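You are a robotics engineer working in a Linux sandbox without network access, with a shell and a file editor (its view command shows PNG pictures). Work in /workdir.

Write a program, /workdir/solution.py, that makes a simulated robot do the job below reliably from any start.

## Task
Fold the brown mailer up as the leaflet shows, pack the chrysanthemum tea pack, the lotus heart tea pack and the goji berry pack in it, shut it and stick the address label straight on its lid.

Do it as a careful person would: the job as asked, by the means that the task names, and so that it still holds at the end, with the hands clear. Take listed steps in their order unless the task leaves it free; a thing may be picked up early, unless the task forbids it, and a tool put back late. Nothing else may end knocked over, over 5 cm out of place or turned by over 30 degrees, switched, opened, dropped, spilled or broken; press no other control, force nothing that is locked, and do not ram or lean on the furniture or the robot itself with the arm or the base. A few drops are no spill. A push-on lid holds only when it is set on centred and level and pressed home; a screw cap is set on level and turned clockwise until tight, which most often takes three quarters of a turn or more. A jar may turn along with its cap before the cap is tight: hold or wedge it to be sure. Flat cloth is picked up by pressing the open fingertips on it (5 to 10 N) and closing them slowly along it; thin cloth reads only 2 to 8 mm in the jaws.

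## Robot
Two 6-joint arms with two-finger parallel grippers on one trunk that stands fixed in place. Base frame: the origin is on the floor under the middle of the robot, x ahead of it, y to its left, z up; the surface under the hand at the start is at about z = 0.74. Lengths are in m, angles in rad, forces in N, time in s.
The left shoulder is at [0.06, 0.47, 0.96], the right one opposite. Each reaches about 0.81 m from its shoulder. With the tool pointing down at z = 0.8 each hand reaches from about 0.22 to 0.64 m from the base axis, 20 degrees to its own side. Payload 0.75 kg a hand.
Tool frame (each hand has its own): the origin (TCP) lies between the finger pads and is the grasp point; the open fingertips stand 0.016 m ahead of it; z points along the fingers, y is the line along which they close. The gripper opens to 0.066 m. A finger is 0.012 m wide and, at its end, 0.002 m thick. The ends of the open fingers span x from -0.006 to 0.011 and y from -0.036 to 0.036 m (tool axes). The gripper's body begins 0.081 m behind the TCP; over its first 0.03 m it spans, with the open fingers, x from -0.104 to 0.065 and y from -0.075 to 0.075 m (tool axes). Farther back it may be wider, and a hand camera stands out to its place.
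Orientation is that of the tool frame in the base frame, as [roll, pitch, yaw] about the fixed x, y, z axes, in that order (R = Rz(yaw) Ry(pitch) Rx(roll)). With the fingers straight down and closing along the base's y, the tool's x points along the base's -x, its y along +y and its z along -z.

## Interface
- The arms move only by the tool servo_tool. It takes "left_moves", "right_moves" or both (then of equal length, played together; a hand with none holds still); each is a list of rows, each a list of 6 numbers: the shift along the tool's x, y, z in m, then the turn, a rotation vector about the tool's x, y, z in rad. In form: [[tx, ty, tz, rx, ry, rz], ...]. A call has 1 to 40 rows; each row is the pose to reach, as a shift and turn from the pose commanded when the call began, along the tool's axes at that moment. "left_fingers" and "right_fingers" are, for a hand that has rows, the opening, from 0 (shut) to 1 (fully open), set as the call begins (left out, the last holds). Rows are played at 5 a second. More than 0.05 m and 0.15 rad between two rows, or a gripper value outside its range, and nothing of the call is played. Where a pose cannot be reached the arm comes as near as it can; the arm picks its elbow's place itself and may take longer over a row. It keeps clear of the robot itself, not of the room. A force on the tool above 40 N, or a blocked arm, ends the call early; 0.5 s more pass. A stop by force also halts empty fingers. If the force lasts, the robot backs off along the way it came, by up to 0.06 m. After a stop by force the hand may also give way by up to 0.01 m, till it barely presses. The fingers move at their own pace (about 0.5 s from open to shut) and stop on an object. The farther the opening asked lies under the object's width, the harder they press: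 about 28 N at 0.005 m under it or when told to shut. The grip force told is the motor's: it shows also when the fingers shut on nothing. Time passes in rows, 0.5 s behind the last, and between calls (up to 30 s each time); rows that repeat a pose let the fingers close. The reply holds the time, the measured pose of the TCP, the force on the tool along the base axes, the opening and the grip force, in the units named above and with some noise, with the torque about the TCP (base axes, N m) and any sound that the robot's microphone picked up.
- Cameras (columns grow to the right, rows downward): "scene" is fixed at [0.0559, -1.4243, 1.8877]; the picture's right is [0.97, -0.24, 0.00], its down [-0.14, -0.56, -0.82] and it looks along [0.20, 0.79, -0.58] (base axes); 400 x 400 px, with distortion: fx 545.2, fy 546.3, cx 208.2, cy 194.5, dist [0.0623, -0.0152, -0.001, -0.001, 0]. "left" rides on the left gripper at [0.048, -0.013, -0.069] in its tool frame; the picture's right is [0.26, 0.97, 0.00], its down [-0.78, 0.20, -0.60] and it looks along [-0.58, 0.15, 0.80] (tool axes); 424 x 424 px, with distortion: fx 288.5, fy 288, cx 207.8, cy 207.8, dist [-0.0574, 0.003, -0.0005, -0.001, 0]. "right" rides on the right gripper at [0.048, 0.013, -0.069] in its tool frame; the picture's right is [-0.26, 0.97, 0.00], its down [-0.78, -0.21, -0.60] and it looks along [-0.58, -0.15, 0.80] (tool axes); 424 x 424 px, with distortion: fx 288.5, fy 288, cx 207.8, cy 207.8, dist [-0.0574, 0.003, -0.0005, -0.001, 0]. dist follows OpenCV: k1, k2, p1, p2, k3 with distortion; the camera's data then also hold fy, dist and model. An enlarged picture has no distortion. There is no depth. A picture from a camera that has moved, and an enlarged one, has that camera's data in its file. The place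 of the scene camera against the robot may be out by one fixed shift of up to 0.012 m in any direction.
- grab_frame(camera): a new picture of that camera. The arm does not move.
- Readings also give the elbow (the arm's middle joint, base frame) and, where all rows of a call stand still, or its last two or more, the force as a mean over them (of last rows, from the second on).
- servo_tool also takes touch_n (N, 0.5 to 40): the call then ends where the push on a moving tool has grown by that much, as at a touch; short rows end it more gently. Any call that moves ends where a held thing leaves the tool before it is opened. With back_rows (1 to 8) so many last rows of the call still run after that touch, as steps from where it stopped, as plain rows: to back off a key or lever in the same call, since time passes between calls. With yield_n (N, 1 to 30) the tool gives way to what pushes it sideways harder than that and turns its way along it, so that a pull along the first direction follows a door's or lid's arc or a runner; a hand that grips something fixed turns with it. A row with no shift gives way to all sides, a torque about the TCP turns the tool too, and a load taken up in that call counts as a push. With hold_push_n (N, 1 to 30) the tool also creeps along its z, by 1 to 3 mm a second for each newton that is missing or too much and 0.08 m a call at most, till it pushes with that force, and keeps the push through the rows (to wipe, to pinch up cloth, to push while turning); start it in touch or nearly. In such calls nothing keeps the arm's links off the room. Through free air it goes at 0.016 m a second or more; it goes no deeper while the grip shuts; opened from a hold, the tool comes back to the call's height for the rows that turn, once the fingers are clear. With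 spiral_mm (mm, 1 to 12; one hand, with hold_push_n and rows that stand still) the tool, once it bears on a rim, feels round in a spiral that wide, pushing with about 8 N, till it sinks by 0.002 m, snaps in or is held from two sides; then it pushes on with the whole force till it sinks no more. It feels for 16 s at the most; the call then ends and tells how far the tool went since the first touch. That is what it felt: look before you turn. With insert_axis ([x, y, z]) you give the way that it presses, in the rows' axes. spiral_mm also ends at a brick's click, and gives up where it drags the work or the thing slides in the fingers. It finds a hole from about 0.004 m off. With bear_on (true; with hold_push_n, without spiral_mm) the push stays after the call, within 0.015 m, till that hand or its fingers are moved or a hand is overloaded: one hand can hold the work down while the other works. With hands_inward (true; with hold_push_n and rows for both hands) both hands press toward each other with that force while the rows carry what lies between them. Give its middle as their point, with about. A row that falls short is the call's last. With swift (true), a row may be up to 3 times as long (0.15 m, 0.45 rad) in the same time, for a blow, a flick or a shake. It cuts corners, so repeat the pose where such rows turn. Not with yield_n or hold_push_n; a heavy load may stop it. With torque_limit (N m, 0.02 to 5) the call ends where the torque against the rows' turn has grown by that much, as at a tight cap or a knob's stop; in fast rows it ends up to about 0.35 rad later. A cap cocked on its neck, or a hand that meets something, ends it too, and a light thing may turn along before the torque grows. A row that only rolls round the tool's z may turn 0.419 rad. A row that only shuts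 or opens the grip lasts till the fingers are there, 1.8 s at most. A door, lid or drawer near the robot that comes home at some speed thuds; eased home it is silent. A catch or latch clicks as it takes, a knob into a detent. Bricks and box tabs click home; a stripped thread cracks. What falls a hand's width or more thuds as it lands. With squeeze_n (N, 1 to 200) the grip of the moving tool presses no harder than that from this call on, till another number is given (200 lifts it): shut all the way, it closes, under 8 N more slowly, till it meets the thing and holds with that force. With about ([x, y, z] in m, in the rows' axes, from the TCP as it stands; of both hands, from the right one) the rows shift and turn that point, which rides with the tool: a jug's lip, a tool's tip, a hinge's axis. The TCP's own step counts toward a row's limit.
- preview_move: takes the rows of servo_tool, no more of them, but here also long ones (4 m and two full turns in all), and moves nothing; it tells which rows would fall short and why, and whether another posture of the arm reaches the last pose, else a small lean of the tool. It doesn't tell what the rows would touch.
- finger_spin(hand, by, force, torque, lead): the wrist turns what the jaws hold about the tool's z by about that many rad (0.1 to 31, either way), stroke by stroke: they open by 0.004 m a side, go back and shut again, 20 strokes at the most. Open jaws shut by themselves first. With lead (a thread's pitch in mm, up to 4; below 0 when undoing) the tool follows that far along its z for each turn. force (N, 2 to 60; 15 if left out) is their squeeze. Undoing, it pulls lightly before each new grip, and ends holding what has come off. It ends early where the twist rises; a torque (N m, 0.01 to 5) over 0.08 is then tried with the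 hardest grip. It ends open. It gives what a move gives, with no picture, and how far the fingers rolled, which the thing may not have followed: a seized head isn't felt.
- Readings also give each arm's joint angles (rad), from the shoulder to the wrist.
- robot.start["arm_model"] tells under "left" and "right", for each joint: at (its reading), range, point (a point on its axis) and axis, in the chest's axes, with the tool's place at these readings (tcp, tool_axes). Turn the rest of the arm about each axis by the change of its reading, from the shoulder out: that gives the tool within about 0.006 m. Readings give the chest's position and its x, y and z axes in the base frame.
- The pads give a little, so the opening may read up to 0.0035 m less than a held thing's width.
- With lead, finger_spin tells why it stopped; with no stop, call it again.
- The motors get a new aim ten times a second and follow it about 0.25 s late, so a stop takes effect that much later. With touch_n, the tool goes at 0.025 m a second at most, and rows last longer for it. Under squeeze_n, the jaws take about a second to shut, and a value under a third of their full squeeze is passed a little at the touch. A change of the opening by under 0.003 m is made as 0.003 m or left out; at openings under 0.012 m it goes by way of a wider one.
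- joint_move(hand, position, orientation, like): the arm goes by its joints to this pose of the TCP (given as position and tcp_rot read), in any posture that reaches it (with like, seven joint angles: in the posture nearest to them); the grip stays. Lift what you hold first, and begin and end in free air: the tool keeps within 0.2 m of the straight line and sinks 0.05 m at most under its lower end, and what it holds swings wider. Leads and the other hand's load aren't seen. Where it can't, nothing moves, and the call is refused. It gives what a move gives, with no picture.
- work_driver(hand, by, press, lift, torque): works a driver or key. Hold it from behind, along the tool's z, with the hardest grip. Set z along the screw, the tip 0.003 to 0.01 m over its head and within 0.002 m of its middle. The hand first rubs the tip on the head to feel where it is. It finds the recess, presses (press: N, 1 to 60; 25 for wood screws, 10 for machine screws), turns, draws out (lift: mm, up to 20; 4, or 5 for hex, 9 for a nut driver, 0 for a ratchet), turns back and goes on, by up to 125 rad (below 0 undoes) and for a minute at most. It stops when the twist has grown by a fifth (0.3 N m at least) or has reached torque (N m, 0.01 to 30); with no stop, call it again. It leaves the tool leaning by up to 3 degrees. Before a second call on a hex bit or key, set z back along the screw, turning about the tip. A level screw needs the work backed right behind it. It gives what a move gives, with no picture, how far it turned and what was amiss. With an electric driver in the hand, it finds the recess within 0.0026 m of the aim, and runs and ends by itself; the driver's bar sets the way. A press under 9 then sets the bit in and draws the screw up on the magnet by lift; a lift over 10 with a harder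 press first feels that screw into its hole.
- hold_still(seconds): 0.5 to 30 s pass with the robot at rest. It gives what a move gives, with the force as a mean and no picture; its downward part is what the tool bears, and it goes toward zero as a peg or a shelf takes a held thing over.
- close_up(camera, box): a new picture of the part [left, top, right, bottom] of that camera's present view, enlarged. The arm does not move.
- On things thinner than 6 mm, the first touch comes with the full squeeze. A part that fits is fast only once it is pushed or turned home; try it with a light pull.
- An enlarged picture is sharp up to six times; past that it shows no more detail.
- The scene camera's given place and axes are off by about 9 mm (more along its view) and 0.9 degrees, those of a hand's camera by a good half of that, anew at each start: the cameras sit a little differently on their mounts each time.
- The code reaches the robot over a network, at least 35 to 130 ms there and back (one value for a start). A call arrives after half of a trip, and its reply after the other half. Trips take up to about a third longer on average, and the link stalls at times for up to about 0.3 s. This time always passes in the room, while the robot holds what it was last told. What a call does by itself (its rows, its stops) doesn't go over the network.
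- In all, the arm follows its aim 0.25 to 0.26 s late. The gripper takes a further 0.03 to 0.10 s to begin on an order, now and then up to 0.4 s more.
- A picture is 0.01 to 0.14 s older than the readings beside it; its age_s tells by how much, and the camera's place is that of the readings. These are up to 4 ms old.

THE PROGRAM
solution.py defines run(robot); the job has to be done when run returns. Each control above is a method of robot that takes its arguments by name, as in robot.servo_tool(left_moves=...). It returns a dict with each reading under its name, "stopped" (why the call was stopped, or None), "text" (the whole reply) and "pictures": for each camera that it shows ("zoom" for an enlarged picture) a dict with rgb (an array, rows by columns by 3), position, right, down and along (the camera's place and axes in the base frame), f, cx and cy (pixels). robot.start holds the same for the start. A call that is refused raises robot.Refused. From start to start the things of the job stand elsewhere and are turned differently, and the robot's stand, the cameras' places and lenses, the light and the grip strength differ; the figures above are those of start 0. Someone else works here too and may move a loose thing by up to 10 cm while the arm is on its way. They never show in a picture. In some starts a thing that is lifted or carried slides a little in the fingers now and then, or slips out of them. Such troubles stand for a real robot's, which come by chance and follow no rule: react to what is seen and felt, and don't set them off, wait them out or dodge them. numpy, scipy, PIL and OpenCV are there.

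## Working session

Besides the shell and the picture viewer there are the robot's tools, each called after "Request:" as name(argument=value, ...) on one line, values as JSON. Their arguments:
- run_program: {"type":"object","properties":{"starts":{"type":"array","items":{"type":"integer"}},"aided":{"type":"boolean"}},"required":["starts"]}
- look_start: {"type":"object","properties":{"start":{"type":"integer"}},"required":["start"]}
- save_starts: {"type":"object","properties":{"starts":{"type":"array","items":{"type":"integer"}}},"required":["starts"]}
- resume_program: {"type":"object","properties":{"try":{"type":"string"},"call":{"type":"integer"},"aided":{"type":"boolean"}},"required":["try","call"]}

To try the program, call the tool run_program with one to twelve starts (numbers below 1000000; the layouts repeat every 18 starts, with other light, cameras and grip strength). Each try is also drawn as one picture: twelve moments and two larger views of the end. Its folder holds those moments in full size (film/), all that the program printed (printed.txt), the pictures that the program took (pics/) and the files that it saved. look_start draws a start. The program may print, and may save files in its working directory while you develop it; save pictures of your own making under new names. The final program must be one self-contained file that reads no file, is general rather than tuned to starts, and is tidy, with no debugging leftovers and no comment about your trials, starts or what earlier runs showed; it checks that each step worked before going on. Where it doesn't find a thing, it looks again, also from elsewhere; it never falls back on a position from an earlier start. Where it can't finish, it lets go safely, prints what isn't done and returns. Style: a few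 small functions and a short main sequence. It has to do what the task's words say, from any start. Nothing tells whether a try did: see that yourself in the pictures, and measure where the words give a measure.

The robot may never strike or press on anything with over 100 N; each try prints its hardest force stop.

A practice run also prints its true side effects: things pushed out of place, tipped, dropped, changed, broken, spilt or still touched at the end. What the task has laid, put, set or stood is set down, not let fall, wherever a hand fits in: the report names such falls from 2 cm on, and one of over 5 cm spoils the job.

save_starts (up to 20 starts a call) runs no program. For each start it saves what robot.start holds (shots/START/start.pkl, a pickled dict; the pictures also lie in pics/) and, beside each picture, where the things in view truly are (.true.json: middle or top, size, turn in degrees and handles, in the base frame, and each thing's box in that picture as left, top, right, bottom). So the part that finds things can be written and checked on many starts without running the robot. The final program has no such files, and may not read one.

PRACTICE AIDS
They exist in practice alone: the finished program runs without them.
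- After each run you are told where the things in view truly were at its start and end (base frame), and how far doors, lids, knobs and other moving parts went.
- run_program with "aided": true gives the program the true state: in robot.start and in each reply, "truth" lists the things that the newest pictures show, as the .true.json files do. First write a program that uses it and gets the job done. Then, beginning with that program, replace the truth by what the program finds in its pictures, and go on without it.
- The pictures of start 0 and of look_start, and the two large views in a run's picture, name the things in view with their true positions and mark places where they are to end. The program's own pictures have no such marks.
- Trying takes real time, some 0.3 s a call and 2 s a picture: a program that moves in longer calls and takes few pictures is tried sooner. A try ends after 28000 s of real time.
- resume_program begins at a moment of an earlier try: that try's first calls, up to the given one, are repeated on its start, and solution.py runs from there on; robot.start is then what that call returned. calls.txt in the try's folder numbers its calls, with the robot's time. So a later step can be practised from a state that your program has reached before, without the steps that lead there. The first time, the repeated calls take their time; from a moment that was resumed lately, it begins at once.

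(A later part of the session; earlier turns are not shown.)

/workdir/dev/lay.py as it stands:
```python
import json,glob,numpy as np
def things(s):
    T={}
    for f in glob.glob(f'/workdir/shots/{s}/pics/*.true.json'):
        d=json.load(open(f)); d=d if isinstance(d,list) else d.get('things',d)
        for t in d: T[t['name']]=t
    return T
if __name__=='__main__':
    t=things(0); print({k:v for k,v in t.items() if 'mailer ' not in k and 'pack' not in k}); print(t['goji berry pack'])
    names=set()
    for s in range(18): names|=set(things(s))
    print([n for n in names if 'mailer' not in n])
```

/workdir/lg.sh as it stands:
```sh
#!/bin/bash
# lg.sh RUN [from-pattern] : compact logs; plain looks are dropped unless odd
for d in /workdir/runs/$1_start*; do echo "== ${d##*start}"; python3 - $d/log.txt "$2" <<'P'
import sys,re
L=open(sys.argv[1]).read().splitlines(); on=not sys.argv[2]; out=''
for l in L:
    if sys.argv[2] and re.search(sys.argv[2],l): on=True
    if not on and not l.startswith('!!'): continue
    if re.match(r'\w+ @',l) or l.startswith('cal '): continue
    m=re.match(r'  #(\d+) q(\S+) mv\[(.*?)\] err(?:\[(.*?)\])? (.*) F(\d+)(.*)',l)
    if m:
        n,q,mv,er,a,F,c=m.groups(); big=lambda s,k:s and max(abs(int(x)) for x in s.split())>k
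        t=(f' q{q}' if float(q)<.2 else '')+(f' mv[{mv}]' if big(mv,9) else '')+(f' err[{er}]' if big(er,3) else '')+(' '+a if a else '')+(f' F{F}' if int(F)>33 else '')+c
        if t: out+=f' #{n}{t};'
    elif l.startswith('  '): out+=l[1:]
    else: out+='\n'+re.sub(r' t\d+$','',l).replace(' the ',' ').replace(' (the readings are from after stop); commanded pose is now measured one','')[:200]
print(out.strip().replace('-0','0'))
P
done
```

```bash
cd /workdir && cat src/d_find*; ./lg.sh 067
```

```text
# ---------------------------------------------------------------- finding things

PACKS = {'chrysanthemum': lambda red, green, blue: np.minimum(red, green) - blue,
         'lotus heart': lambda red, green, blue: 1.3 * (green - np.maximum(red, blue)),
         'goji berry': lambda red, green, blue: red - np.maximum(green, blue)}
PACK_HEIGHT, BOARD_HEIGHT, FEEDER_HEIGHT = 17, 8, 75


def grid(half, cell):
    """u and v (mm) over a square round the origin."""
    steps = np.arange(-int(half / cell), int(half / cell) + 1) * cell
    return np.meshgrid(steps, steps)


def find_pattern(views, layer, pattern, frame, reach, yaws, cell):
    """Finds a flat thing in the plane of a frame, up to reach mm from its origin and turned by one of the yaws.

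    layer gives a picture for each view. pattern is the thing's half size and a function of u and v that is above 0
    where that picture is to be bright and below 0 where dark. Gives the thing's frame and the contrast found.
    """
    size, weights = pattern
    u, v = grid(reach + size, cell)
    points = apply(frame, np.dstack([u, v, 0 * u]) / 1000)
    total, count = np.zeros(u.shape, np.float32), np.zeros(u.shape, np.float32)
    for view in views:
        pixels = view.project(points)
        clear = sample(view.clear, pixels)
        total, count = total + clear * sample(np.float32(layer(view)), pixels), count + clear
    seen = np.minimum(count, 1)
    plan = total / np.maximum(count, 1)
    u, v = grid(size, cell)
    best = (-1, frame)
    for yaw in yaws:
        axes = turn(UP, radians(yaw))
        template = np.float32(weights(axes[0, 0] * u + axes[1, 0] * v, axes[0, 1] * u + axes[1, 1] * v))
        contrast = 0
        for sign in (1, -1):
            part = np.maximum(sign * template, 0) / np.maximum(sign * template, 0).sum()
            share = cv2.matchTemplate(seen, part, cv2.TM_CCORR)
            contrast = contrast + sign * cv2.matchTemplate(plan, part, cv2.TM_CCORR) / np.maximum(share, 0.05)
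        contrast = contrast * np.clip(share / 0.6, 0, 1)
        _, peak, _, corner = cv2.minMaxLoc(contrast)
        if peak > best[0]:
            shift = (np.array(corner) - (len(contrast) - 1) / 2) * cell / 1000
            best = (peak, frame @ pose(axes, [*shift, 0]))
    return best[1], best[0]


def oblong(u, v, half_u, half_v):
    """1 inside an oblong round the origin and 0 outside, with a soft border."""
    return np.clip(0.5 + np.minimum(half_u - abs(u), half_v - abs(v)) / 2, 0, 1)


def blank_pattern(u, v):
    card = np.float32(panel_at(np.dstack([u, v]) / 1000) >= 0)
    return 2 * card - cv2.dilate(card, np.ones((15, 15)))


def pack_pattern(u, v):
    return 2 * oblong(u, v, 45, 22.5) - oblong(u, v, 50, 27.5) - 2 * oblong(u, v, 38, 16.5) + oblong(u, v, 33, 11.5)


def feeder_pattern(u, v):
    return (2 * oblong(u, v, 42.5, 30) - oblong(u - 30, v, 55, 45)) * (u > -9)


def label_pattern(u, v):
    return 2 * oblong(u, v, 42.5, 30) - oblong(u, v, 48.5, 36) - oblong(u, v, 37.5, 25)


def search(views, layer, pattern, frame, reach, swing):
    """find_pattern, coarsely over the whole reach and swing, then finely."""
    rough, _ = find_pattern(views, layer, pattern, frame, reach, np.arange(-swing, swing + 1, 6), 3)
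    return find_pattern(views, layer, pattern, rough, 6, np.arange(-6, 6.1, 0.5), 1)


def find_pack(views, name, frame, reach):
    """The frame on the top of a pack that lies in the plane of the frame, or None."""
    def layer(view):
        colours = view.balanced()
        return np.clip(PACKS[name](*colours) / (colours.max(0) + 15), 0, 1)

    top, contrast = search(views, layer, (58, pack_pattern), frame, reach, 90)
    return top if contrast > 0.17 else None


def find_label(views, frame, reach):
    """The frame of the label on its feeder, with u away from its free end, or None."""
    def layer(view):
        return np.log(view.rgb.min(2) + 20)

    label, contrast = search(views, layer, (98, feeder_pattern), frame, reach, 180)
    return label if contrast > 0.5 else None


# ---------------------------------------------------------------- calibration

CALIBRATION_POSES = [((300, 140, 280), -150, 68, 180), ((340, 170, 170), -140, 45, 180), ((380, 170, 170), -160, 45, 90),
                     ((290, 290, 150), -90, 48, 120), ((350, 130, 190), -80, 80, 150), ((330, 150, 180), 10, 52, 30)]


def fit_mount(arm, views):
    """The camera's pose on the hand, from the outline of the open fingers, and its information matrix."""
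    view, shares, lines = copy.copy(views[0]), np.linspace(0.12, 0.9, 10)[:, None], []
    picture = blur(np.mean([view.rgb.mean(2) for view in views], 0).astype(np.float32), 0.7)
    for k in (1, -1):
        y = k * arm.opening() / 2000
        for start, way in (([0.008, y + k * 0.002], [0.00693, k * 0.01547, -0.035]), ([0.008, y], [-0.0098, 0, 0]),
                           ([-0.0018, y], [-0.01456, k * 0.00404, -0.04])):
            lines.append((np.r_[start, TIP[2]] + shares * way, np.array([0.003, y + k * 0.003, 0])))
    points, twist = np.vstack([line for line, _ in lines]), np.zeros(6)
    prior = np.diag(np.array([0.005] * 3 + [0.012] * 3) ** -2.)
    for reach in (45, 30, 20, 12, 6, 4, 3):
        view.camera, normals = arm.mount @ from_twist(twist), []
        for line, middle in lines:
            ends = view.project(line[[0, -1]])
            normal = unit((ends[1] - ends[0])[::-1] * [1, -1])
            normals += [normal * np.sign(normal @ (ends[0] - view.project(middle)))] * len(line)
        pixels, normals, offsets = view.project(points), np.array(normals), np.arange(-reach, reach + 0.1, 0.25)
        profile = sample(picture, pixels[:, None] + normals[:, None] * offsets[:, None])
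        rise = (profile[:, 8:] - profile[:, :-8]) * (profile[:, :-8] < 90)
        found, usable = offsets[4:-4][rise.argmax(1)], (rise.max(1) > 15) & (pixels > 3).all(1) & (pixels < len(picture) - 4).all(1)
        slopes, change = view.camera_slopes(points, view.slopes(points, normals)), np.zeros(6)
        for _ in range(5):
            weights = usable / (1 + ((found - slopes @ change) * 5 / reach) ** 2) / (1 + reach / 5) ** 2
            information = slopes.T @ (slopes * weights[:, None])
            change = np.linalg.solve(information + prior, slopes.T @ (weights * found) - prior @ twist)
        twist += change
    return arm.mount @ from_twist(twist), information


def fit_camera(view, blank):
    """The camera's pose against the flat blank and its information matrix, or None if the outline doesn't fit."""
    steps, trials = np.arange(-0.12, 0.121, 0.03), []
    for twist in itertools.product([0], [0], [0], steps, steps, steps[2::2][:3]):
        trials.append(copy.copy(view))
        trials[-1].camera = view.camera @ from_twist(np.array(twist))
    trials.sort(key=lambda trial: -rate_fit([trial], blank, {}, 9).sum())
    fits = []
    for trial in trials[:4]:
        information = refine_fit([trial], blank, {}, np.full(len(NAMES) + 2, 1e-6), [0.012] * 3 + [0.06] * 3,
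                                 [14, 12, 10, 8, 6, 4, 3, 2, 2])[2]
        fits.append((rate_fit([trial], blank, {}, 1.5), inv(blank) @ trial.camera, information[-6:, -6:]))
    scores, camera, information = max(fits, key=lambda fit: fit[0].sum())
    return (camera, information) if (scores > 0).sum() > max(45, 2 * (scores < 0).sum()) else None


def solve_calibration(arms, views, mounts, blank):
    """Sets each arm's joint offsets and camera mount so that all views agree on the blank, and gives its place."""
    fits = [(view, *fit) for view in views for fit in [fit_camera(view, blank)] if fit]
    if any(sum(view.arm is arm for view, _, _ in fits) < 2 for arm in arms):
        return None

    def unpack(x):
        own = dict(zip(arms, x[3:].reshape(2, 12)))
        return blank @ pose(turn(UP, x[2]), [*x[:2], 0]), {arm: (own[arm][:6], arm.mount @ from_twist(own[arm][6:])) for arm in arms}

    def errors(x):
        place, own = unpack(x)
        cameras = [inv(camera) @ inv(place) @ view.arm.forward(view.joints + own[view.arm][0]) @ own[view.arm][1]
                   for view, camera, _ in fits]
        return np.array([to_twist(error) for error in cameras + [inv(mounts[arm][0]) @ own[arm][1] for arm in arms]])

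    weights = np.array([inv(0.15 * inv(information) + np.diag([2e-7] * 3 + [2e-6] * 3)) for _, _, information in fits]
                       + [mounts[arm][1] for arm in arms])
    prior = np.diag(np.r_[0.05, 0.05, 0.2, np.tile([15, 5, 8, 25, 40, 20, 5, 5, 5, 12, 12, 12], 2) / 1000] ** -2.)
    x = np.zeros(27)
    for iteration in range(7):
        error = errors(x)
        slopes = np.stack([errors(x + 1e-5 * step) - error for step in np.eye(27)], 2) / 1e-5
        misfit = np.einsum('ni,nij,nj->n', error, weights, error) * (iteration > 1)
        weighted = slopes.transpose(0, 2, 1) @ weights / (1 + misfit / 15)[:, None, None]
        x -= np.linalg.solve(prior + (weighted @ slopes).sum(0), prior @ x + np.einsum('nki,ni->k', weighted, error))
    place, own = unpack(x)
    for arm in arms:
        arm.offsets, arm.mount = own[arm]
    return place


def calibrate(rig):
    """Looks at the blank from several poses, finds it, and learns from it where the hands and cameras truly are."""
    views = []
    for lift in (0, 40):
        for place, azimuth, dip, across in CALIBRATION_POSES:
            rig.fly({arm: [tool_at(on_table(0, 0), np.multiply(place, [1, arm.side, 1]) + lift * UP,
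                                   heading(arm.side * azimuth, dip), heading(arm.side * across), np.zeros(3))]
                     for arm in rig.arms}, opening=FULL_OPENING)
            rig.wait(0.5)
            views += [View(arm) for arm in rig.arms]
        mounts = {}
        for arm in rig.arms:
            own = [view for view in views if view.arm is arm]
            learn_colours(arm, own)
            mounts[arm] = fit_mount(arm, [view.prepare() for view in own])
        blank, contrast = find_pattern(views, lambda view: np.clip(view.layers[..., 0], 0, 1) * (view.rgb[..., 0] > 45),
                                       (345, blank_pattern), on_table(0.33, 0), 250, range(-180, 180, 3), 5)
        place = solve_calibration(rig.arms, views, mounts, blank) if contrast > 0.2 else None
        if place is not None:
            return Mailer(rig, place)
    raise Trouble('the flat mailer was not found')
== 1
packs [2 2 -179] [2 1 179] [3 1 179] label [-3 -2 -1]
.lift lid @44 #62 mv[10 5 -4]; #100 back=-1/0 lid=0; #114 back=-1/0 lid=0; #129 back=0/0 lid=0; #141 back=-1/0 lid=1; #156 back=10/10 lid=-2; #171 back=41/42 lid=1;
.lift front wall @174 #195 front=52/52;
.fold front wall @196 #213 front=85/84;
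.fold back wall @216 #247 back=85 lid=0;
.fold left front ear @248 #270 LFE=90/90;
.fold left back ear @271 #287 back=68/66 LBE=85/85;
.lift left side @288 #300 back=69/66 LO=46/46;
.set back wall upright @301 #312 back=87/85;
.roll left side in @313 #349 LO=88 LT=104/91 LI=84/88;
.fold right front ear @355 #377 RFE=91/92;
.fold right back ear @378 #396 back=90/90 RBE=92/93;
.lift right side @397 #409 back=90/90 RO=0; #421 back=90/90 RO=0; #433 back=91/90 RO=0;
!! #437 Stopped: could not lift right side. Not done: fold mailer, pack teas, shut lid, stick label on.
end t 763.4 calls 437
== 11
packs [-1 -2 0] [-2 -4 0] [-3 -4 0] label [1 0 1]
.lift lid @44 #82 back=-1/0 lid=0; #95 back=0/0 lid=0; #109 back=-1/0 lid=0; #124 back=0/0 lid=0; #138 back=11/12 lid=-2; #150 back=41/42 lid=2;
.lift front wall @153 #174 front=52/52;
.fold front wall @175 #192 front=85/85;
.fold back wall @195 #226 back=87 lid=-1;
.fold left front ear @227 #249 LFE=90/90;
.fold left back ear @250
!! #263 fold left back ear: stopped in row 1 (left hand): arm was blocked; commanded pose is now measured one #274 mv[10 -10 -2] back=86/85 LBE=27 LW=0/8; #283 mv[14 12 3]; #300 back=72/71 LBE=89/89;
.lift left side @301 #313 front=92/72 back=72/71 LO=1; #325 front=90/72 back=72/71 LO=1; #337 front=89/72 back=72/71 LO=1;
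!! #341 Stopped: could not lift left side. Not done: fold mailer, pack teas, shut lid, stick label on.
end t 594.2 calls 341
== 15
packs [1 2 0] [1 1 -1] [2 1 -1] label [-2 -1 -2]
.lift lid @44 #84 back=10/10 lid=-3; #97 back=42/42 lid=0;
.lift front wall @100 #121 front=52/52;
.fold front wall @122 #139 front=86/86;
.fold back wall @142 #174 back=85 lid=-1;
.fold left front ear @175 #197 LFE=90/90;
.fold left back ear @198 #214 back=70/68 LBE=84/85;
.lift left side @215 #227 back=70/68 LO=46;
.set back wall upright @228 #239 back=87/85;
.roll left side in @240 #283 LO=49 LT=49 LI=63/64;
!! #288 roll left side in: stopped in row 1 (left hand): force on tool passed its limit at 47 N #299 LO=88 LT=103/67 LI=84/50 F37;
.draw mailer into place @305 #313 LT=92/61 LI=87/66; #316 LT=92/60 LI=87/68;
.fold right front ear @317 #332 LT=92/59 LI=87/69 RFE=89/90;
.fold right back ear @333 #351 back=86/86 LT=92/59 LI=87/69 RBE=91;
.lift right side @352 #364 back=86/85 LT=92/56 LI=87/72 RO=0; #376 back=86/85 LT=92/54 LI=87/74 RO=47;
.roll right side in @377 #418 LT=92/54 LI=87/74 RO=87 RT=76 RI=73/88;
!! #421 roll right side in: stopped in row 3 (right hand): force on tool passed its limit at 61 N #432 LO=90/50 LT=92/53 LI=87/62 RO=88 RT=39 RI=45; #439 LO=90/50 LT=92/53 LI=87/62 RI=47/88;
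!! #446 roll right side in: stopped in row 6 (right hand): force on tool passed its limit at 40 N #457 q0.17 mv[-6 -10 -2] err[1 16 0] LO=90/50 LT=92/53 LI=87/62 RO=75 RT=52 RI=43;
!! #461 Stopped: could not roll right side in. Not done: fold mailer, pack teas, shut lid, stick label on.
end t 757.8 calls 461
== 5
packs [0 1 180] [2 1 179] [2 0 179] label [0 -1 -1]
.lift lid @44 #83 back=0/0 lid=0; #97 back=0/0 lid=0; #111 back=0/0 lid=0; #125 back=0/0 lid=0; #139 back=0/0 lid=0; #152 back=0/0 lid=0; #165 back=13/13 lid=-2; #180 back=43/42 lid=0;
.lift front wall @183 #203 front=52/52;
.fold front wall @204 #221 front=85/85;
.fold back wall @224 #255 back=88 lid=-1;
.fold left front ear @256 #278 LFE=88/89;
.fold left back ear @279 #295 back=75/74 LBE=88/88;
.lift left side @296 #308 back=75/74 LO=45;
.set back wall upright @309 #320 back=89/88;
.roll left side in @321 #358 LFE=82/90 LO=88 LT=78/94 LI=56/86; #398 LFE=82/90 LO=87 LT=62/94 LI=91/85;
!! #402 roll left side in: stopped in row 2 (left hand): force on tool passed its limit at 43 N #413 LO=88 LT=77 LI=56 F39;
!! #417 Stopped: could not roll left side in. Not done: fold mailer, pack teas, shut lid, stick label on.
end t 720.1 calls 417
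== 6
packs [0 0 0] [1 -1 180] [2 -1 0] label [-1 0 1]
.lift lid @44 #82 back=11/11 lid=-3; #95 back=49/42 lid=-8;
.lift front wall @98 #119 mv[12 6 2] front=1/0 lid=-9/0; #142 mv[13 6 2] front=1/0; #166 mv[55 14 4] front=1/0 cpu9;
!! #170 Stopped: could not lift front wall. Not done: fold mailer, pack teas, shut lid, stick label on.
end t 294.2 calls 170
== 9
packs [-4 0 180] [-4 -2 180] [-3 -1 -179] label [-3 1 0]
.lift lid @44 #61 mv[10 4 -5]; #97 back=12/12 lid=-2; #110 back=44/43 lid=0;
.lift front wall @113 #135 front=52/51;
.fold front wall @136 #153 front=85/84;
.fold back wall @156
!! #185 fold back wall: beyond a joint's range in right arm #198 mv[-10 4 -2] back=42 lid=-1;
!! #211 fold back wall: beyond a joint's range in right arm #224 mv[-14 5 -2] back=41 lid=-1 RFE=-2/-11; #227 RFE=-2/-11;
!! #254 fold back wall: beyond a joint's range in right arm #267 mv[-14 6 -2] back=41 lid=-1 RFE=-2/-11;
!! #269 Stopped: could not fold back wall. Not done: fold mailer, pack teas, shut lid, stick label on.
end t 383.4 calls 269
```

```bash
cd /workdir && awk '$1>=62 && $1<=180' runs/067_start5/trace.txt | grep -E "prise|hold_down|touch" | cut -c1-170 | head -90
```

```text
64 hold_down<stroke l[-58 17 111] F[-3 4 1] w0 box[0 1 -0]
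65 touch_down<hold_down l[-46 15 16] F[-2 4 2] w0 box[0 1 -0]
66 touch_down<hold_down l[-45 14 6] F[-5 5 11] w0 box[0 1 -0]
67 bear<touch_down l[-45 13 6] F[-2 5 18] w0 box[0 -0 -0]
70 prise<stroke r[ 211 -186 106] F[-7 -3 0] w50 box[1 1 -0]
71 prise<stroke r[207 -95 10] F[-5 -3 2] w50 box[1 1 -0]
72 trim<prise r[211 -92 14] F[ 0 -1 -3] w50 box[1 1 -0]
73 trim<prise r[212 -91 16] F[ 5 2 -2] w50 box[1 1 -0]
74 prise<stroke r[204 -91 7] F[16 3 0] w51 box[1 1 -0]
75 prise<stroke r[ 12 -90 173] F[6 4 0] w50 box[1 1 -0]
76 wait<prise l[-44 14 6] F[-2 3 18] w0 r[ 11 -90 174] F[4 3 0] w50 box[1 1 -0]
77 prise<stroke r[211 -94 184] F[-9 -5 -2] w50 box[1 1 -0]
84 prise<stroke r[ 210 -186 106] F[-6 -3 -1] w50 box[1 -0 -0]
85 prise<stroke r[206 -96 9] F[-6 -4 2] w50 box[1 -0 -0]
86 trim<prise r[210 -91 13] F[ 0 0 -3] w50 box[1 -0 -0]
87 trim<prise r[212 -91 17] F[ 3 2 -2] w50 box[1 -0 -0]
88 prise<stroke r[204 -91 7] F[ 7 -4 0] w51 box[1 -0 -0]
89 prise<stroke r[ 12 -89 174] F[4 4 0] w50 box[1 -0 -0]
90 wait<prise l[-44 13 6] F[-1 2 17] w0 r[ 12 -89 173] F[4 4 0] w50 box[1 -0 -0]
91 prise<stroke r[211 -95 186] F[-9 -5 -2] w50 box[1 -0 -0]
98 prise<stroke r[ 209 -183 108] F[-7 -3 0] w50 box[1 0 -0]
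99 prise<stroke r[208 -95 12] F[-1 -1 1] w50 box[1 0 -0]
100 trim<prise r[209 -94 12] F[-7 -5 2] w50 box[1 0 -0]
101 trim<prise r[212 -92 15] F[-9 -5 2] w50 box[1 0 -0]
102 prise<stroke r[204 -91 8] F[11 0 -3] w52 box[1 0 -0]
103 prise<stroke r[ 14 -89 174] F[ 5 4 -1] w50 box[1 0 -0]
104 wait<prise l[-44 13 6] F[-2 2 18] w0 r[ 14 -89 174] F[4 3 0] w50 box[1 0 -0]
105 prise<stroke r[212 -96 186] F[-10 -5 -2] w50 box[1 0 -0]
112 prise<stroke r[ 211 -186 109] F[-8 -2 0] w50 box[1 0 -0]
113 prise<stroke r[209 -96 15] F[-2 -1 1] w50 box[1 0 -0]
114 trim<prise r[210 -94 13] F[-5 -3 1] w50 box[1 0 -0]
115 trim<prise r[212 -93 14] F[-8 -4 1] w50 box[1 0 -0]
116 prise<stroke r[204 -90 7] F[14 2 0] w51 box[1 0 -0]
117 prise<stroke r[ 16 -88 175] F[4 5 0] w50 box[1 0 -0]
118 wait<prise l[-44 13 6] F[-2 2 17] w0 r[ 15 -88 175] F[4 4 0] w50 box[1 0 -0]
119 prise<stroke r[213 -94 183] F[-10 -6 -1] w50 box[1 0 -0]
126 prise<stroke r[ 212 -186 106] F[-6 -4 0] w50 box[1 0 -0]
127 prise<stroke r[207 -95 10] F[-6 -4 1] w50 box[1 0 -0]
128 trim<prise r[212 -92 14] F[ 0 0 -3] w50 box[1 0 -0]
129 trim<prise r[211 -92 16] F[ 5 4 -4] w50 box[1 0 -0]
130 prise<stroke r[205 -91 7] F[16 2 -2] w51 box[1 0 -0]
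131 prise<stroke r[ 14 -89 175] F[ 4 4 -1] w50 box[1 0 -0]
132 wait<prise l[-44 13 6] F[-2 1 16] w0 r[ 14 -90 175] F[ 4 3 -1] w50 box[1 0 -0]
133 prise<stroke r[212 -93 187] F[-10 -5 -3] w50 box[1 0 -0]
140 prise<stroke r[ 211 -185 107] F[-8 -2 1] w50 box[0 0 -0]
141 prise<stroke r[210 -95 13] F[-2 -1 2] w50 box[0 0 -0]
142 trim<prise r[211 -93 14] F[-8 -3 1] w50 box[0 0 -0]
143 prise<stroke r[204 -91 7] F[ 9 -1 -2] w51 box[0 0 -0]
144 prise<stroke r[ 14 -90 173] F[4 5 0] w50 box[0 0 -0]
145 wait<prise l[-44 13 6] F[-2 1 17] w0 r[ 13 -90 173] F[4 3 0] w50 box[0 0 -0]
146 prise<stroke r[211 -95 185] F[-9 -4 -2] w50 box[0 0 -0]
153 prise<stroke r[ 210 -184 105] F[-6 -3 -1] w50 box[1 0 -0]
154 prise<stroke r[207 -96 10] F[-7 -4 1] w50 box[1 0 -0]
155 trim<prise r[211 -93 14] F[-1 -1 -2] w50 box[1 0 -0]
156 prise<stroke r[204 -91 8] F[15 1 1] w51 box[1 0 -0]
157 prise<stroke r[ 14 -90 173] F[ 5 4 -1] w50 box[-0 0 -0] back=13
158 wait<prise l[-44 14 6] F[-1 1 17] w0 r[ 13 -91 172] F[5 4 0] w50 box[-0 0 -0]
159 prise<stroke r[213 -93 182] F[-9 -6 -2] w50 box[-0 0 -0]
166 prise<stroke r[ 208 -186 135] F[-7 -3 -2] w50 box[0 1 -0]
167 prise<stroke r[203 -90 33] F[-2 -2 2] w50 box[0 1 -0] lid=-2
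168 trim<prise r[204 -88 33] F[-3 -1 1] w50 box[0 1 -0]
169 trim<prise r[205 -87 34] F[ 9 5 -2] w50 box[0 1 -0]
170 prise<stroke r[198 -87 26] F[ 8 -4 -1] w51 box[0 1 -0]
171 prise<stroke r[197 -87 24] F[13 2 -2] w51 box[0 1 -0]
172 prise<stroke r[ 16 -87 161] F[ 6 4 -2] w50 box[0 1 -0] back=93 RW=3 lid=8
173 wait<prise l[-43 14 6] F[-1 1 17] w0 r[ 15 -87 161] F[ 6 4 -1] w50 box[0 1 -0]
174 prise<stroke r[211 -95 177] F[-9 -5 -2] w50 box[0 1 -0] back=42 RW=1 lid=0
```

```bash
cd /workdir && for s in 1; do echo == $s; grep -E "lift_side|clamp" runs/067_start$s/trace.txt | awk '$1<=410' | cut -c1-190; done; echo; grep -E "lift_side|clamp" runs/067_start15/trace.txt | awk '$1>=350 && $1<=376' | cut -c1-190
```

```text
== 1
249 clamp<action r[-68 -40 111] F[-3 -4 1] w25 box[-0 -0 1] back=84
250 clamp<action r[-60 -41 35] F[-2 -4 2] w25 box[-0 -0 1]
251 grip<clamp r[-59 -39 35] F[-1 -2 2] w2 box[2 -0 -0] back=83 front=89
252 clamp<action r[-59 -39 35] F[-2 -3 6] w2 box[2 1 -0]
253 bear<clamp r[-59 -39 35] F[-1 -1 12] w2 box[2 1 -0]
289 lift_side<lift l[-19 221 142] F[ 1 -1 2] w50 box[-1 -1 1]
290 lift_side<lift r[-29 -41 90] F[-4 -5 0] w2 box[5 -2 1] tilt29 RBE=-7
291 lift_side<lift l[-18 196 39] F[-2 8 4] w50 box[9 -6 1] tilt27 front=92 LT=4 LI=6
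292 lift_side<lift l[-21 182 51] F[-2 1 -4] w50 r[-62 -43 35] F[ 1 0 12] w2 box[-1 -4 -0] front=90 LO=20 LT=8 LI=8
293 lift_side<lift l[ -6 70 123] F[-5 6 0] w50 box[-1 -4 -0] LBE=88 LO=87
294 wait<lift_side r[-62 -43 36] F[2 0 9] w2 box[-1 -4 -0] LO=88
295 lift_side<lift l[ -6 176 160] F[ 1 -3 -3] w50 box[-1 -4 -0] LO=46 LT=1 LI=1
351 unclamp<fold_mailer r[-59 -36 42] F[ 0 2 -3] w2 box[2 2 -0] tilt1
352 grip<unclamp r[-58 -36 43] F[ 1 1 -3] w20 box[3 2 -0]
356 clamp<action l[-60 41 109] F[-3 4 1] w24 box[3 2 -0]
357 clamp<action l[-58 40 35] F[ 0 -2 3] w24 box[3 2 -0]
358 grip<clamp l[-58 40 35] F[ 1 -2 6] w2 box[0 3 -0]
359 clamp<action l[-58 40 35] F[-1 0 8] w2 box[0 3 -0]
360 bear<clamp l[-58 40 35] F[-1 -1 12] w2 box[0 3 -0]
398 lift_side<lift r[ -19 -218 144] F[0 0 3] w50 box[1 -1 0]
399 lift_side<lift l[-25 35 90] F[-7 4 0] w2 box[8 0 -1] tilt30
400 lift_side<lift r[ -12 -189 45] F[-1 -7 8] w50 box[15 2 -2] tilt24 RO=-5 RI=2
401 lift_side<lift l[-56 36 35] F[ 5 -6 7] w2 r[ -18 -178 55] F[-1 -1 -4] w50 box[1 0 0] tilt1 RO=1 RI=-0
402 lift_side<lift r[ -4 -69 127] F[-4 -6 0] w50 box[1 0 0]
403 wait<lift_side l[-57 36 35] F[ 3 -3 6] w2 box[0 0 0]
404 lift_side<lift r[ -6 -177 161] F[ 0 0 -4] w50 box[0 0 0]
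410 lift_side<lift r[ -20 -216 144] F[0 1 2] w50 box[1 -0 1]

353 lift_side<lift r[ -20 -218 145] F[1 0 3] w50 box[-1 0 0]
354 lift_side<lift l[-27 41 90] F[-5 4 1] w2 box[6 -1 -1] tilt30
355 lift_side<lift r[ -16 -192 46] F[-2 -9 10] w50 box[12 1 -2] tilt24 RO=-7 RT=2 RI=3 front=92 LT=56 LI=73
356 lift_side<lift l[-60 41 36] F[ 1 -1 15] w2 r[ -20 -179 55] F[ 0 0 -4] w50 box[-2 -1 -1] RO=1 RT=-0 RI=-0
357 lift_side<lift r[ -4 -68 127] F[-4 -6 0] w50 box[-2 -1 -1] RBE=93
358 wait<lift_side l[-60 41 36] F[ 1 -1 9] w2 box[-2 -1 -1]
359 lift_side<lift r[ -5 -176 161] F[ 4 5 -1] w50 box[-2 -1 -1]
365 lift_side<lift r[ -21 -217 144] F[2 0 3] w50 box[-0 1 -0]
366 lift_side<lift l[-26 42 90] F[-4 2 2] w2 box[8 1 -0] tilt30
367 lift_side<lift r[ -18 -199 38] F[ -4 -17 5] w51 box[14 10 -0] tilt27 RT=-3 RI=-2 front=92 LT=54 LI=75
368 lift_side<lift l[-58 43 36] F[ 2 0 15] w2 r[ -21 -178 56] F[-1 -2 -2] w50 box[1 3 2] RO=29 RT=4
369 lift_side<lift r[ -5 -68 128] F[-4 -7 -1] w50 box[1 3 2] RT=7 RI=2
370 wait<lift_side l[-59 43 36] F[ 2 -1 11] w2 box[1 3 2]
371 lift_side<lift r[ -5 -176 162] F[ 4 5 -2] w50 box[1 3 2] RT=1 RI=-3
```

```bash
cd /workdir && awk '$1>=250 && $1<=313' runs/067_start11/trace.txt | cut -c1-190; sed -n 255,264p runs/067_start11/calls.txt | cut -c1-250
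```

```text
250 wait<step r[-60 -40 36] F[-1 -2 14] w2 box[1 0 -0]
251 fold_back_ear<action l[ 94 167 150] F[-4 2 1] w0 box[1 0 -0]
252 fold_back_ear<action l[ 98 132 47] F[-4 4 2] w0 box[1 0 -0]
253 trim<fold_back_ear l[ 99 131 48] F[-4 3 1] w0 box[1 0 -0]
254 fold_back_ear<action l[ 95 127 32] F[-4 2 3] w0 box[1 0 -0]
255 fold_back_ear<action l[79 87 44] F[ 6 25 7] w0 box[13 -16 -10] tilt2 RO=2 LBE=49 LW=14 back=99 LI=2 LT=4 LO=-8 lid=-3
256 crease<fold_back_ear l[79 86 44] F[ 8 23 8] w0 box[13 -16 -10] tilt2 LBE=52 LW=18
257 crease<fold_back_ear l[79 86 44] F[11 21 6] w0 box[13 -16 -10] tilt2
258 crease<fold_back_ear l[79 86 44] F[12 22 8] w0 box[13 -16 -10] tilt2
259 crease<fold_back_ear l[78 86 43] F[12 23 9] w0 box[12 -16 -10] tilt2
260 crease<fold_back_ear l[78 86 43] F[13 22 8] w0 box[12 -16 -10] tilt2
261 crease<fold_back_ear l[78 86 43] F[15 20 8] w0 box[12 -16 -10] tilt1
262 fold_back_ear<action l[80 88 43] F[0 4 2] w0 box[11 -16 -9] tilt1 LBE=48 LW=17 back=95 LT=1 LO=-3 stopped in row 1 (left hand): the arm was blocked; the commanded pose is now the measure
264 back_off<achieve l[82 91 42] F[0 5 4] w10 box[11 -15 -8] tilt1 LBE=45 LW=15
265 back_off<achieve l[ 57 132 70] F[ 3 -4 -4] w10 box[8 -10 -3] LBE=28 LW=8 back=87 LO=0
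266 rise<back_off l[ 57 133 140] F[ 0 1 -2] w10 box[8 -10 -3] lid=1
267 back_off<achieve r[-52 -45 40] F[ 0 0 -2] w12 box[8 -10 -3] front=85
268 back_off<achieve r[-53 -67 102] F[ 3 4 -2] w12 box[10 -10 -2]
269 rise<back_off r[-54 -70 148] F[ 0 1 -4] w12 box[10 -10 -2]
270 park<look l[-103 168 200] F[-1 1 -2] w66 box[10 -10 -2]
271 views<look l[ 2 249 161] F[-4 4 -2] w66 box[10 -10 -2]
273 park<views l[-100 168 202] F[ 3 -5 0] w66 box[10 -10 -2]
275 clamp<action r[-56 -44 124] F[-3 -4 0] w24 box[0 -0 -0]
276 clamp<action r[-41 -35 68] F[ -6 -12 28] w24 box[4 6 -1] front=92
277 grip<clamp r[-42 -33 68] F[-6 -8 20] w0 box[14 11 3]
278 clamp<action r[-41 -32 68] F[-4 -8 25] w0 box[14 11 3]
279 bear<clamp r[-41 -32 68] F[-5 -9 22] w0 box[14 11 3]
280 bear<clamp r[-41 -32 68] F[-4 -5 11] w0 box[14 11 3]
281 bear<clamp r[-41 -32 68] F[-3 -5 13] w0 box[14 12 3]
282 park<look l[-109 165 200] F[-2 5 -1] w66 box[14 12 3]
284 fold_back_ear<action l[ 86 175 150] F[-5 1 1] w0 box[-0 0 -0]
285 fold_back_ear<action l[ 90 139 47] F[-5 3 2] w0 box[-0 0 -0]
286 trim<fold_back_ear l[ 91 138 48] F[ 5 -3 -4] w0 box[-0 0 -0]
287 fold_back_ear<action l[ 87 136 33] F[-5 2 3] w0 box[1 0 -0]
288 fold_back_ear<action l[44 56 40] F[-3 5 2] w0 box[1 0 -0] LBE=152 back=71
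289 crease<fold_back_ear l[46 55 42] F[-3 2 3] w0 box[1 0 -0] LBE=155
290 crease<fold_back_ear l[45 55 41] F[-3 4 3] w0 box[1 0 -0]
291 crease<fold_back_ear l[44 55 40] F[-4 2 2] w0 box[1 0 -0]
292 crease<fold_back_ear l[44 55 40] F[-2 3 2] w0 box[1 0 -0]
293 crease<fold_back_ear l[44 55 40] F[-3 3 2] w0 box[1 0 -0]
294 crease<fold_back_ear l[44 55 40] F[-3 3 2] w0 box[1 0 -0]
295 fold_back_ear<action l[-15 156 156] F[ 4 -4 -2] w0 box[1 0 -0] LBE=89
296 park<look l[-100 171 200] F[ 0 1 -4] w66 box[1 0 -0]
297 views<look l[ 6 249 160] F[-5 4 -1] w66 box[1 0 -0]
299 park<views l[-97 170 201] F[ 3 -5 0] w66 box[1 0 -0]
301 wait<fold_side r[-57 -41 68] F[-3 -4 15] w0 box[0 -1 -0]
302 lift_side<lift l[-18 219 141] F[1 0 2] w50 box[0 -1 -0]
303 lift_side<lift r[-32 -53 112] F[-5 -4 1] w0 box[0 -7 1] front=85
304 lift_side<lift l[-20 194 38] F[-5 3 2] w50 box[0 -7 1]
305 lift_side<lift l[-20 182 54] F[ 0 0 -3] w50 r[-65 -48 51] F[ 4 4 -2] w0 box[0 -7 1] front=72
306 lift_side<lift l[ -5 70 122] F[-4 6 0] w50 box[0 -7 1]
307 wait<lift_side r[-66 -48 51] F[ 1 2 -2] w0 box[0 -7 1]
308 lift_side<lift l[ -3 178 160] F[ 5 -4 -1] w50 box[0 -7 1]
309 park<look l[-99 170 199] F[ 3 -5 0] w66 box[0 -7 1]
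310 views<look l[ 7 250 160] F[-5 5 -1] w66 box[0 -7 1]
312 park<views l[-97 171 200] F[ 3 -5 1] w66 box[0 -7 1]
255 443.1 s servo_tool
256 443.9 s servo_tool
257 444.6 s servo_tool
258 445.4 s servo_tool
259 446.2 s servo_tool
260 447.0 s servo_tool
261 447.8 s servo_tool
262 448.5 s servo_tool
263 449.4 s joint_move
264 450.4 s servo_tool
```

```bash
cd /workdir && cat dev/clr.py dev/dry.py dev/off.py; for s in 1 5 15 11; do grep -E "fold_back_ear" runs/067_start$s/trace.txt | grep -v crease | cut -c1-150 | sed -n '4,5p;9,10p'; grep -oE "^[0-9]+ |[LR]BE=-[0-9]+" runs/067_start$s/trace.txt | grep BE | tr '\n' ' '; echo; done
```

```text
"""clearance helper: gaps(arm, M, opening, place, angles)"""
exec(open('/workdir/dev/dry.py').read().split("if __name__")[0])
FINE={n:np.c_[np.argwhere(PANEL_MAP[::2,::2]==i)[:,::-1]*2-320,np.full((PANEL_MAP[::2,::2]==i).sum(),1.5)]/1000 for i,n in enumerate(NAMES)}
def sh(n): return ''.join(w[0] for w in n.split()).upper() if ' ' in n else n
def gaps(a,M,w,B,angles,lim=10,other=None,skip=()):
    F=folded(angles); out=[]; W,E=body(a.side,w); W=apply(M,W)
    for n in NAMES:
        if n in skip: continue
        Q=apply(inv(M)@B@F[n],FINE[n]); d=np.array([(Q@e[:,:3].T+e[:,3]).max(1).min() for e in E])*1000-1.5
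        if d.min()<lim: out.append(f"{'f+ f- rail body wrist D405 cam'.split()[d.argmin()]}-{sh(n)}:{d.min():.0f}")
    p=(np.maximum(W[:,0]-.16,W[:,2]-.833)+.015*(body(a.side,w)[0][:,0]<-.041)).min()*1000-12
    if p<lim: out.append(f'plat:{p:.0f}')
    far=norm(W-apply(M,TIP),axis=1)>.06
    if W[far,2].min()<.755: out.append(f'table:{W[far,2].min()*1000-740:.0f}')
    if other:
        o,Mo,wo=other; Wo=apply(inv(Mo),W); d=min((Wo@e[:,:3].T+e[:,3]).max(1).min() for e in body(o.side,wo)[1])*1000
        if d<lim+10: out.append(f'hands:{d:.0f}')
    try:
        q=a.inverse(M); r=(0.604-norm(a.chain(q)[2]-a.shoulder))*1000
        if r<20: out.append(f'reach:{r:.0f}')
        if a.room(q)<.12 or q[4]<.25: out.append(f'q{q.round(1)}')
    except Trouble: out.append('OUT')
    return ' '.join(out)
g=Dry(3); g.arms=L,R=Arm(g,'left',1),Arm(g,'right',-1); L.other,R.other=R,L
"""dry run: perfect arms, nominal outcomes; reports reach and clearance per step and layout"""
exec(open('/workdir/dev/off.py').read())
from lay import things
import inspect,collections
from scipy.spatial import ConvexHull
def layout(n):
    t=things(n); m=t['brown mailer']; l=t.get('address label',{'centre':[.33,-.235,0],'yaw':-95})
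    P={k:shifted(on_table(*t[j]['centre'][:2],t[j]['yaw']),[0,0,.025]) for k in PACKS for j in t if j.startswith(k)}
    return on_table(*m['centre'][:2],m['yaw']+90),P,shifted(on_table(*l['centre'][:2],l['yaw']+90),[0,0,.075])
def surf(Vx,step=.012):
    out=[Vx]
    for a,b,c in Vx[ConvexHull(Vx).simplices]:
        n=int(max(norm(a-b),norm(a-c),norm(b-c))/step)+1; i,j=np.mgrid[:n+1,:n+1]; k=i+j<=n; out.append(a+np.outer(i[k]/n,b-a)+np.outer(j[k]/n,c-a))
    return np.unique(np.vstack(out).round(4),axis=0)
bx=lambda *r:np.array(list(itertools.product(*r)))/1000
_P={}
def body(side,w):
    w=round(w/6)*3
    if (side,w) not in _P:
        P=[np.vstack([bx([-2,8],[s*w,s*(w+2)],[15.5]),bx([-27,22],[s*(w+7),s*(w+33)],[-55]),bx([-27,22],[s*(w+7),s*(w+35)],[-81])]) for s in (1,-1)]+[bx([-28,25],[-75,75],[-111,-81]),bx([-40,35],[-38,38],[-165,-111]),bx([-30,30],[-30,30],[-215,-165]),bx([-104,-28],[-24,24],[-135,-85]),bx([42,66],[-side*15-12,-side*15+12],[-95,-66])]
        _P[side,w]=np.vstack([surf(p) for p in P]),[np.unique(ConvexHull(p).equations.round(5),axis=0) for p in P]
    return _P[side,w]
def boxd(F,W,c,h): return (abs(apply(inv(F),W)-np.array(c)/1000)-np.array(h)/1000).max(1).min()*1000
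def feed(L,W): return min(boxd(L,W,[44.5,0,-37.5],[55,60,37.5]),boxd(L,W,[-14,0,-9],[4.5,42,3]))
GRID={n:np.c_[np.argwhere(PANEL_MAP[::4,::4]==i)[:,::-1]*4-320,np.full((PANEL_MAP[::4,::4]==i).sum(),1.5)]/1000 for i,n in enumerate(NAMES)}
OWN=[n for n in NAMES for _ in GRID[n]]
SKIP={'go','fly','play','grip','rise','bear','touch_down','crease','trim','call','note','<lambda>','<dictcomp>','<listcomp>','action','achieve'}
class Dry:
    def __init__(s,n): s.B,s.packs,s.label=layout(n); s.worst={}; s.clicks=0; s.box=None; s.w={'left':66,'right':66}; s.reply={}; s.rows=0
    go,fly=Rig.go,Rig.fly
    def call(s,*a,**k): pass
    def wait(s,t): s.rows+=5*t
    def note(s,what,d,lim):
        if d<lim:
            f=[x.function+(':%d'%x.lineno)*('BOX' in what and 0) for x in inspect.stack(0)[1:14] if x.function not in SKIP|{'look','creases_within','hold'}]; k=(f[0]+('<'+f[1] if f[0] in('park','hold_down','views','look','leave') else ''),what); s.worst[k]=min(s.worst.get(k,99),round(d))
    def play(s,paths,opening=None,**k):
        flying=inspect.stack(0)[1].function=='fly'; s.clicks=2
        if flying and s.box: Fm=folded(s.box.angles); C=np.vstack([apply(s.box.place@Fm[n],GRID[n]) for n in NAMES])
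        for i in range(max(map(len,paths.values()))):
            s.rows+=1
            for a,p in paths.items():
                q,a.push=p[min(i,len(p)-1)]
                if not flying: s.note(a.name[0]+'.jump',(0.45-abs(q-a.aim).max())*100,0)
                a.aim=q
                if opening is not None: s.w[a.name]=min(66,opening)
            for a in paths:
                M,el,wr=a.chain(a.aim); h=a.name[0]+'.'; W=apply(M,body(a.side,s.w[a.name])[0]); far=norm(W-apply(M,TIP),axis=1)>.045
                s.note(h+'reach',(0.604-norm(wr-a.shoulder))*1000,12); j=np.minimum(a.aim-JOINT_RANGE[0],JOINT_RANGE[1]-a.aim).argmin(); s.note(h+'joint%d'%j+'+-'[int(a.aim[j]<0)],a.room(a.aim)*100,7 if j<5 else 2)
                s.note(h+'platform',(np.maximum(W[:,0]-.16,W[:,2]-.833)+.015*(body(a.side,s.w[a.name])[0][:,0]<-.041)).min()*1000-12,3); s.note(h+'table',W[far,2].min()*1000-740,8)
                s.note(h+'feeder',feed(s.label,W),8); s.note(h+'label',boxd(s.label,W[far],[0,0,0],[43,30,1]),8)
                s.note(h+'packs',min(boxd(P,W[far],[0,0,-8],[45,23,9]) for P in s.packs.values()),8)
                s.note(h+'easel',(s.B[0,3]+.32+(W[:,2]-.74)*.3-W[:,0])[abs(W[:,1])<.22].min(initial=1)*1000,8)
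                o=a.other; Wo=apply(inv(o.goal()),W); Wo=Wo[norm(Wo-[0,0,-.1],axis=1)<.2]
                if len(Wo): s.note('hands',min((Wo@E[:,:3].T+E[:,3]).max(1).min() for E in body(o.side,s.w[o.name])[1])*1000,15)
                if flying and s.box:
                    Q=apply(inv(M),C); Q=Q[norm(Q-[0,0,-.1],axis=1)<.16]
                    if len(Q):
                        d=np.array([(Q@E[:,:3].T+E[:,3]).max(1) for E in body(a.side,s.w[a.name])[1]]); k_,j=np.unravel_index(d.argmin(),d.shape)
                        s.note(h+'BOX '+'f+ f- rail body wrist D405 cam'.split()[k_]+' '+OWN[norm(C-apply(M,Q[j]),axis=1).argmin()]+' %.1f'%(round(4*i/len(paths[a]))/4),d.min()*1000,8)
def _settle(s): s.aim=np.array([.6,.13,1.5,0,1.5,.6]); s.push=NO_PUSH; s.settled=True; s.way=np.zeros(6)
Arm.settle=_settle; Arm.joints=lambda s:s.aim; Arm.trim=lambda s:0; Arm.learn=lambda s,g:0; Arm.crease=lambda s,*a:0; Arm.bear=lambda s,f:0; Arm.opening=lambda s:44
_ck=Arm.checked
def _checked(s,q):
    s.rig.note(s.name[0]+'.rollclip',(3.0-abs(q[5]))*100,-5)
    try: return _ck(s,q)
    except Trouble: return q
Arm.checked=_checked
class View:
    def __init__(s,arm): pass
    def prepare(s): return s
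OUT={'lift_lid':{'back':LID if 'LID' in dir() else 44,'lid':2},'front ear':86,'back ear':84,'outer':42,'inner':10,'wing':91,'tuck':55}
def creases_within(box,limits,*arms):
    box.look(*arms,guesses={'back':[0]})
    for n,(g,lo,hi) in limits.items():
        k=n.replace('left ','').replace('right ',''); box.angles[n]=OUT[k] if k in OUT else {('back',36):42,('back',72):82,('back',40):70 if box['left top']<45 else 88,('back',86):88,('front',30):55,('front',70):82,('lid',86):91}.get((k,lo),2)
    return True
def _fit(s,views,places,guesses):
    if len(guesses)==3: s.angles.update(dict(zip(guesses,(90,92,87))))
    return 1,s.place,s.angles
Mailer.fit=_fit
_slide=slide
def dry(n):
    global find_pack,find_label,search
    g=Dry(n); g.arms=g.left,g.right=Arm(g,'left',1),Arm(g,'right',-1); g.left.other,g.right.other=g.right,g.left
    find_pack=lambda v,name,f,r:g.packs[name] if r>100 and r!=110 else f; find_label=lambda *a:g.label; search=lambda v,l,p,f,*a:(f,1)
    box=g.box=Mailer(g,g.B); box.park(); g.worst={}
    def ach(box,what,action,check,tries=3):
        try: action(0)
        except Trouble as e: g.worst[what,str(e)]=-99
        check()
    globals()['achieve']=ach
    packs=survey_packs(g,PACKS); lane=free_lane(packs,survey_label(g)); fold_mailer(box,*lane); pack_teas(box,packs); shut(box); stick_label(box)
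    return n,lane,box.place[:2,3],g.worst,g.rows
if __name__=='__main__':
    from multiprocessing import Pool
    R=Pool(2).map(dry,[int(a) for a in sys.argv[1:]] or range(18)); S=collections.defaultdict(dict)
    print(' '.join(f'{n}:[{l[0]*1000:.0f},{l[1]*1000:.0f}]{p[1]*1000:.0f}' for n,l,p,_,_ in R),'rows',R[0][4])
    for n,_,_,W,_ in R:
        for k,d in W.items(): S[k][n]=d
    for k,v in S.items(): print(k[0],k[1],f'ALL {min(v.values())}..{max(v.values())}' if len(v)>=len(R)-1>2 else ' '.join(f'{n}:{d}' for n,d in sorted(v.items(),key=lambda x:x[1])[:6])+(f' +{len(v)-6}' if len(v)>6 else ''))
"""offline helpers: load the src modules, rebuild views from logs"""
import glob,pickle,sys,time,types
exec(''.join(open(f).read() for f in sorted(glob.glob('/workdir/src/*.py'))))
np.set_printoptions(precision=2,suppress=True,linewidth=220)
class FakeRig:
    def call(s,name,**k): return s.next
def fake_arm(name,reply):
    r=FakeRig(); r.reply=reply; r.next=None; return Arm(r,name,1 if name=='left' else -1)
def fake_rig(reply):
    r=FakeRig(); r.reply=reply; r.next=None; r.arms=r.left,r.right=Arm(r,'left',1),Arm(r,'right',-1); r.left.other,r.right.other=r.right,r.left; return r
def fake_view(arm,reply,pic):
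    arm.rig.reply=reply; arm.rig.next={'pictures':{arm.name:pic}}; return View(arm)
def overlay(view,base,angles,reach=2,scale=1):
    im=cv2.resize(view.rgb.astype(np.uint8),None,fx=scale,fy=scale); p,P,n,f,s,sc=match_edges(view,base,angles,reach)
    for q,a in zip(view.project(P),sc): cv2.circle(im,tuple(np.int32((q+.5)*scale)),1,(0,255,0) if a>0 else (255,0,0) if a<0 else (0,120,255),-1)
    return im
def sheet(ims,cols,size=None,out='/workdir/pics/a.png'):
    ims=[cv2.resize(i,(size,size),interpolation=cv2.INTER_AREA) if size else i for i in ims]; ims+=[ims[0]*0]*(-len(ims)%cols)
    cv2.imwrite(out,np.vstack([np.hstack(ims[i:i+cols]) for i in range(0,len(ims),cols)])[...,::-1])
275 fold_back_ear<action l[42 58 42] F[-4 5 3] w0 box[-1 -1 1] back=66 LBE=146
282 fold_back_ear<action l[-16 154 155] F[ 4 -3 -3] w0 box[-1 -1 1] LBE=85
382 trim<fold_back_ear r[ 93 -134 53] F[-2 -1 1] w0 box[0 -1 1]
383 fold_back_ear<action r[ 90 -130 39] F[-4 -1 4] w0 box[0 -1 1]
RBE=-4 LBE=-4 RBE=-8 LBE=-8 RBE=-12 LBE=-12 RBE=-16 LBE=-16 RBE=-20 LBE=-20 RBE=-24 LBE=-24 RBE=-26 LBE=-26 RBE=-28 LBE=-28 RBE=-11 LBE=-11 RBE=-7 
283 fold_back_ear<action l[40 58 38] F[-3 5 2] w0 box[1 1 1] back=74 LBE=150
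290 fold_back_ear<action l[-19 157 155] F[ 3 -4 -2] w0 box[1 1 1] LBE=88
RBE=-5 LBE=-5 RBE=-9 LBE=-9 RBE=-14 LBE=-14 RBE=-19 LBE=-19 RBE=-24 LBE=-24 RBE=-29 LBE=-29 RBE=-34 LBE=-34 RBE=-39 LBE=-39 RBE=-44 LBE=-44 RBE=-19 LBE=-19 RBE=-10 RBE=-14 
202 fold_back_ear<action l[40 58 41] F[-3 3 3] w0 box[0 -0 -0] back=68 LBE=144
209 fold_back_ear<action l[-18 155 154] F[ 4 -3 -2] w0 box[0 -0 -0] LBE=85
337 trim<fold_back_ear r[ 95 -134 50] F[2 0 1] w0 box[-1 0 0]
338 fold_back_ear<action r[ 91 -130 38] F[-3 -2 2] w0 box[-1 0 0]
RBE=-4 LBE=-4 RBE=-8 LBE=-8 RBE=-12 LBE=-12 RBE=-17 LBE=-17 RBE=-22 LBE=-22 RBE=-26 LBE=-26 RBE=-29 LBE=-29 RBE=-30 LBE=-30 RBE=-13 LBE=-13 RBE=-6 RBE=-9 
254 fold_back_ear<action l[ 95 127 32] F[-4 2 3] w0 box[1 0 -0]
255 fold_back_ear<action l[79 87 44] F[ 6 25 7] w0 box[13 -16 -10] tilt2 RO=2 LBE=49 LW=14 back=99 LI=2 LT=4 LO=-8 lid=-3
286 trim<fold_back_ear l[ 91 138 48] F[ 5 -3 -4] w0 box[-0 0 -0]
287 fold_back_ear<action l[ 87 136 33] F[-5 2 3] w0 box[1 0 -0]
RBE=-5 LBE=-5 RBE=-8 LBE=-8 RBE=-12 LBE=-12 RBE=-17 LBE=-17 RBE=-22 LBE=-22 RBE=-26 LBE=-26 RBE=-30 LBE=-30 RBE=-33 LBE=-33 RBE=-37 LBE=-37 RBE=-16 LBE=-16 
```

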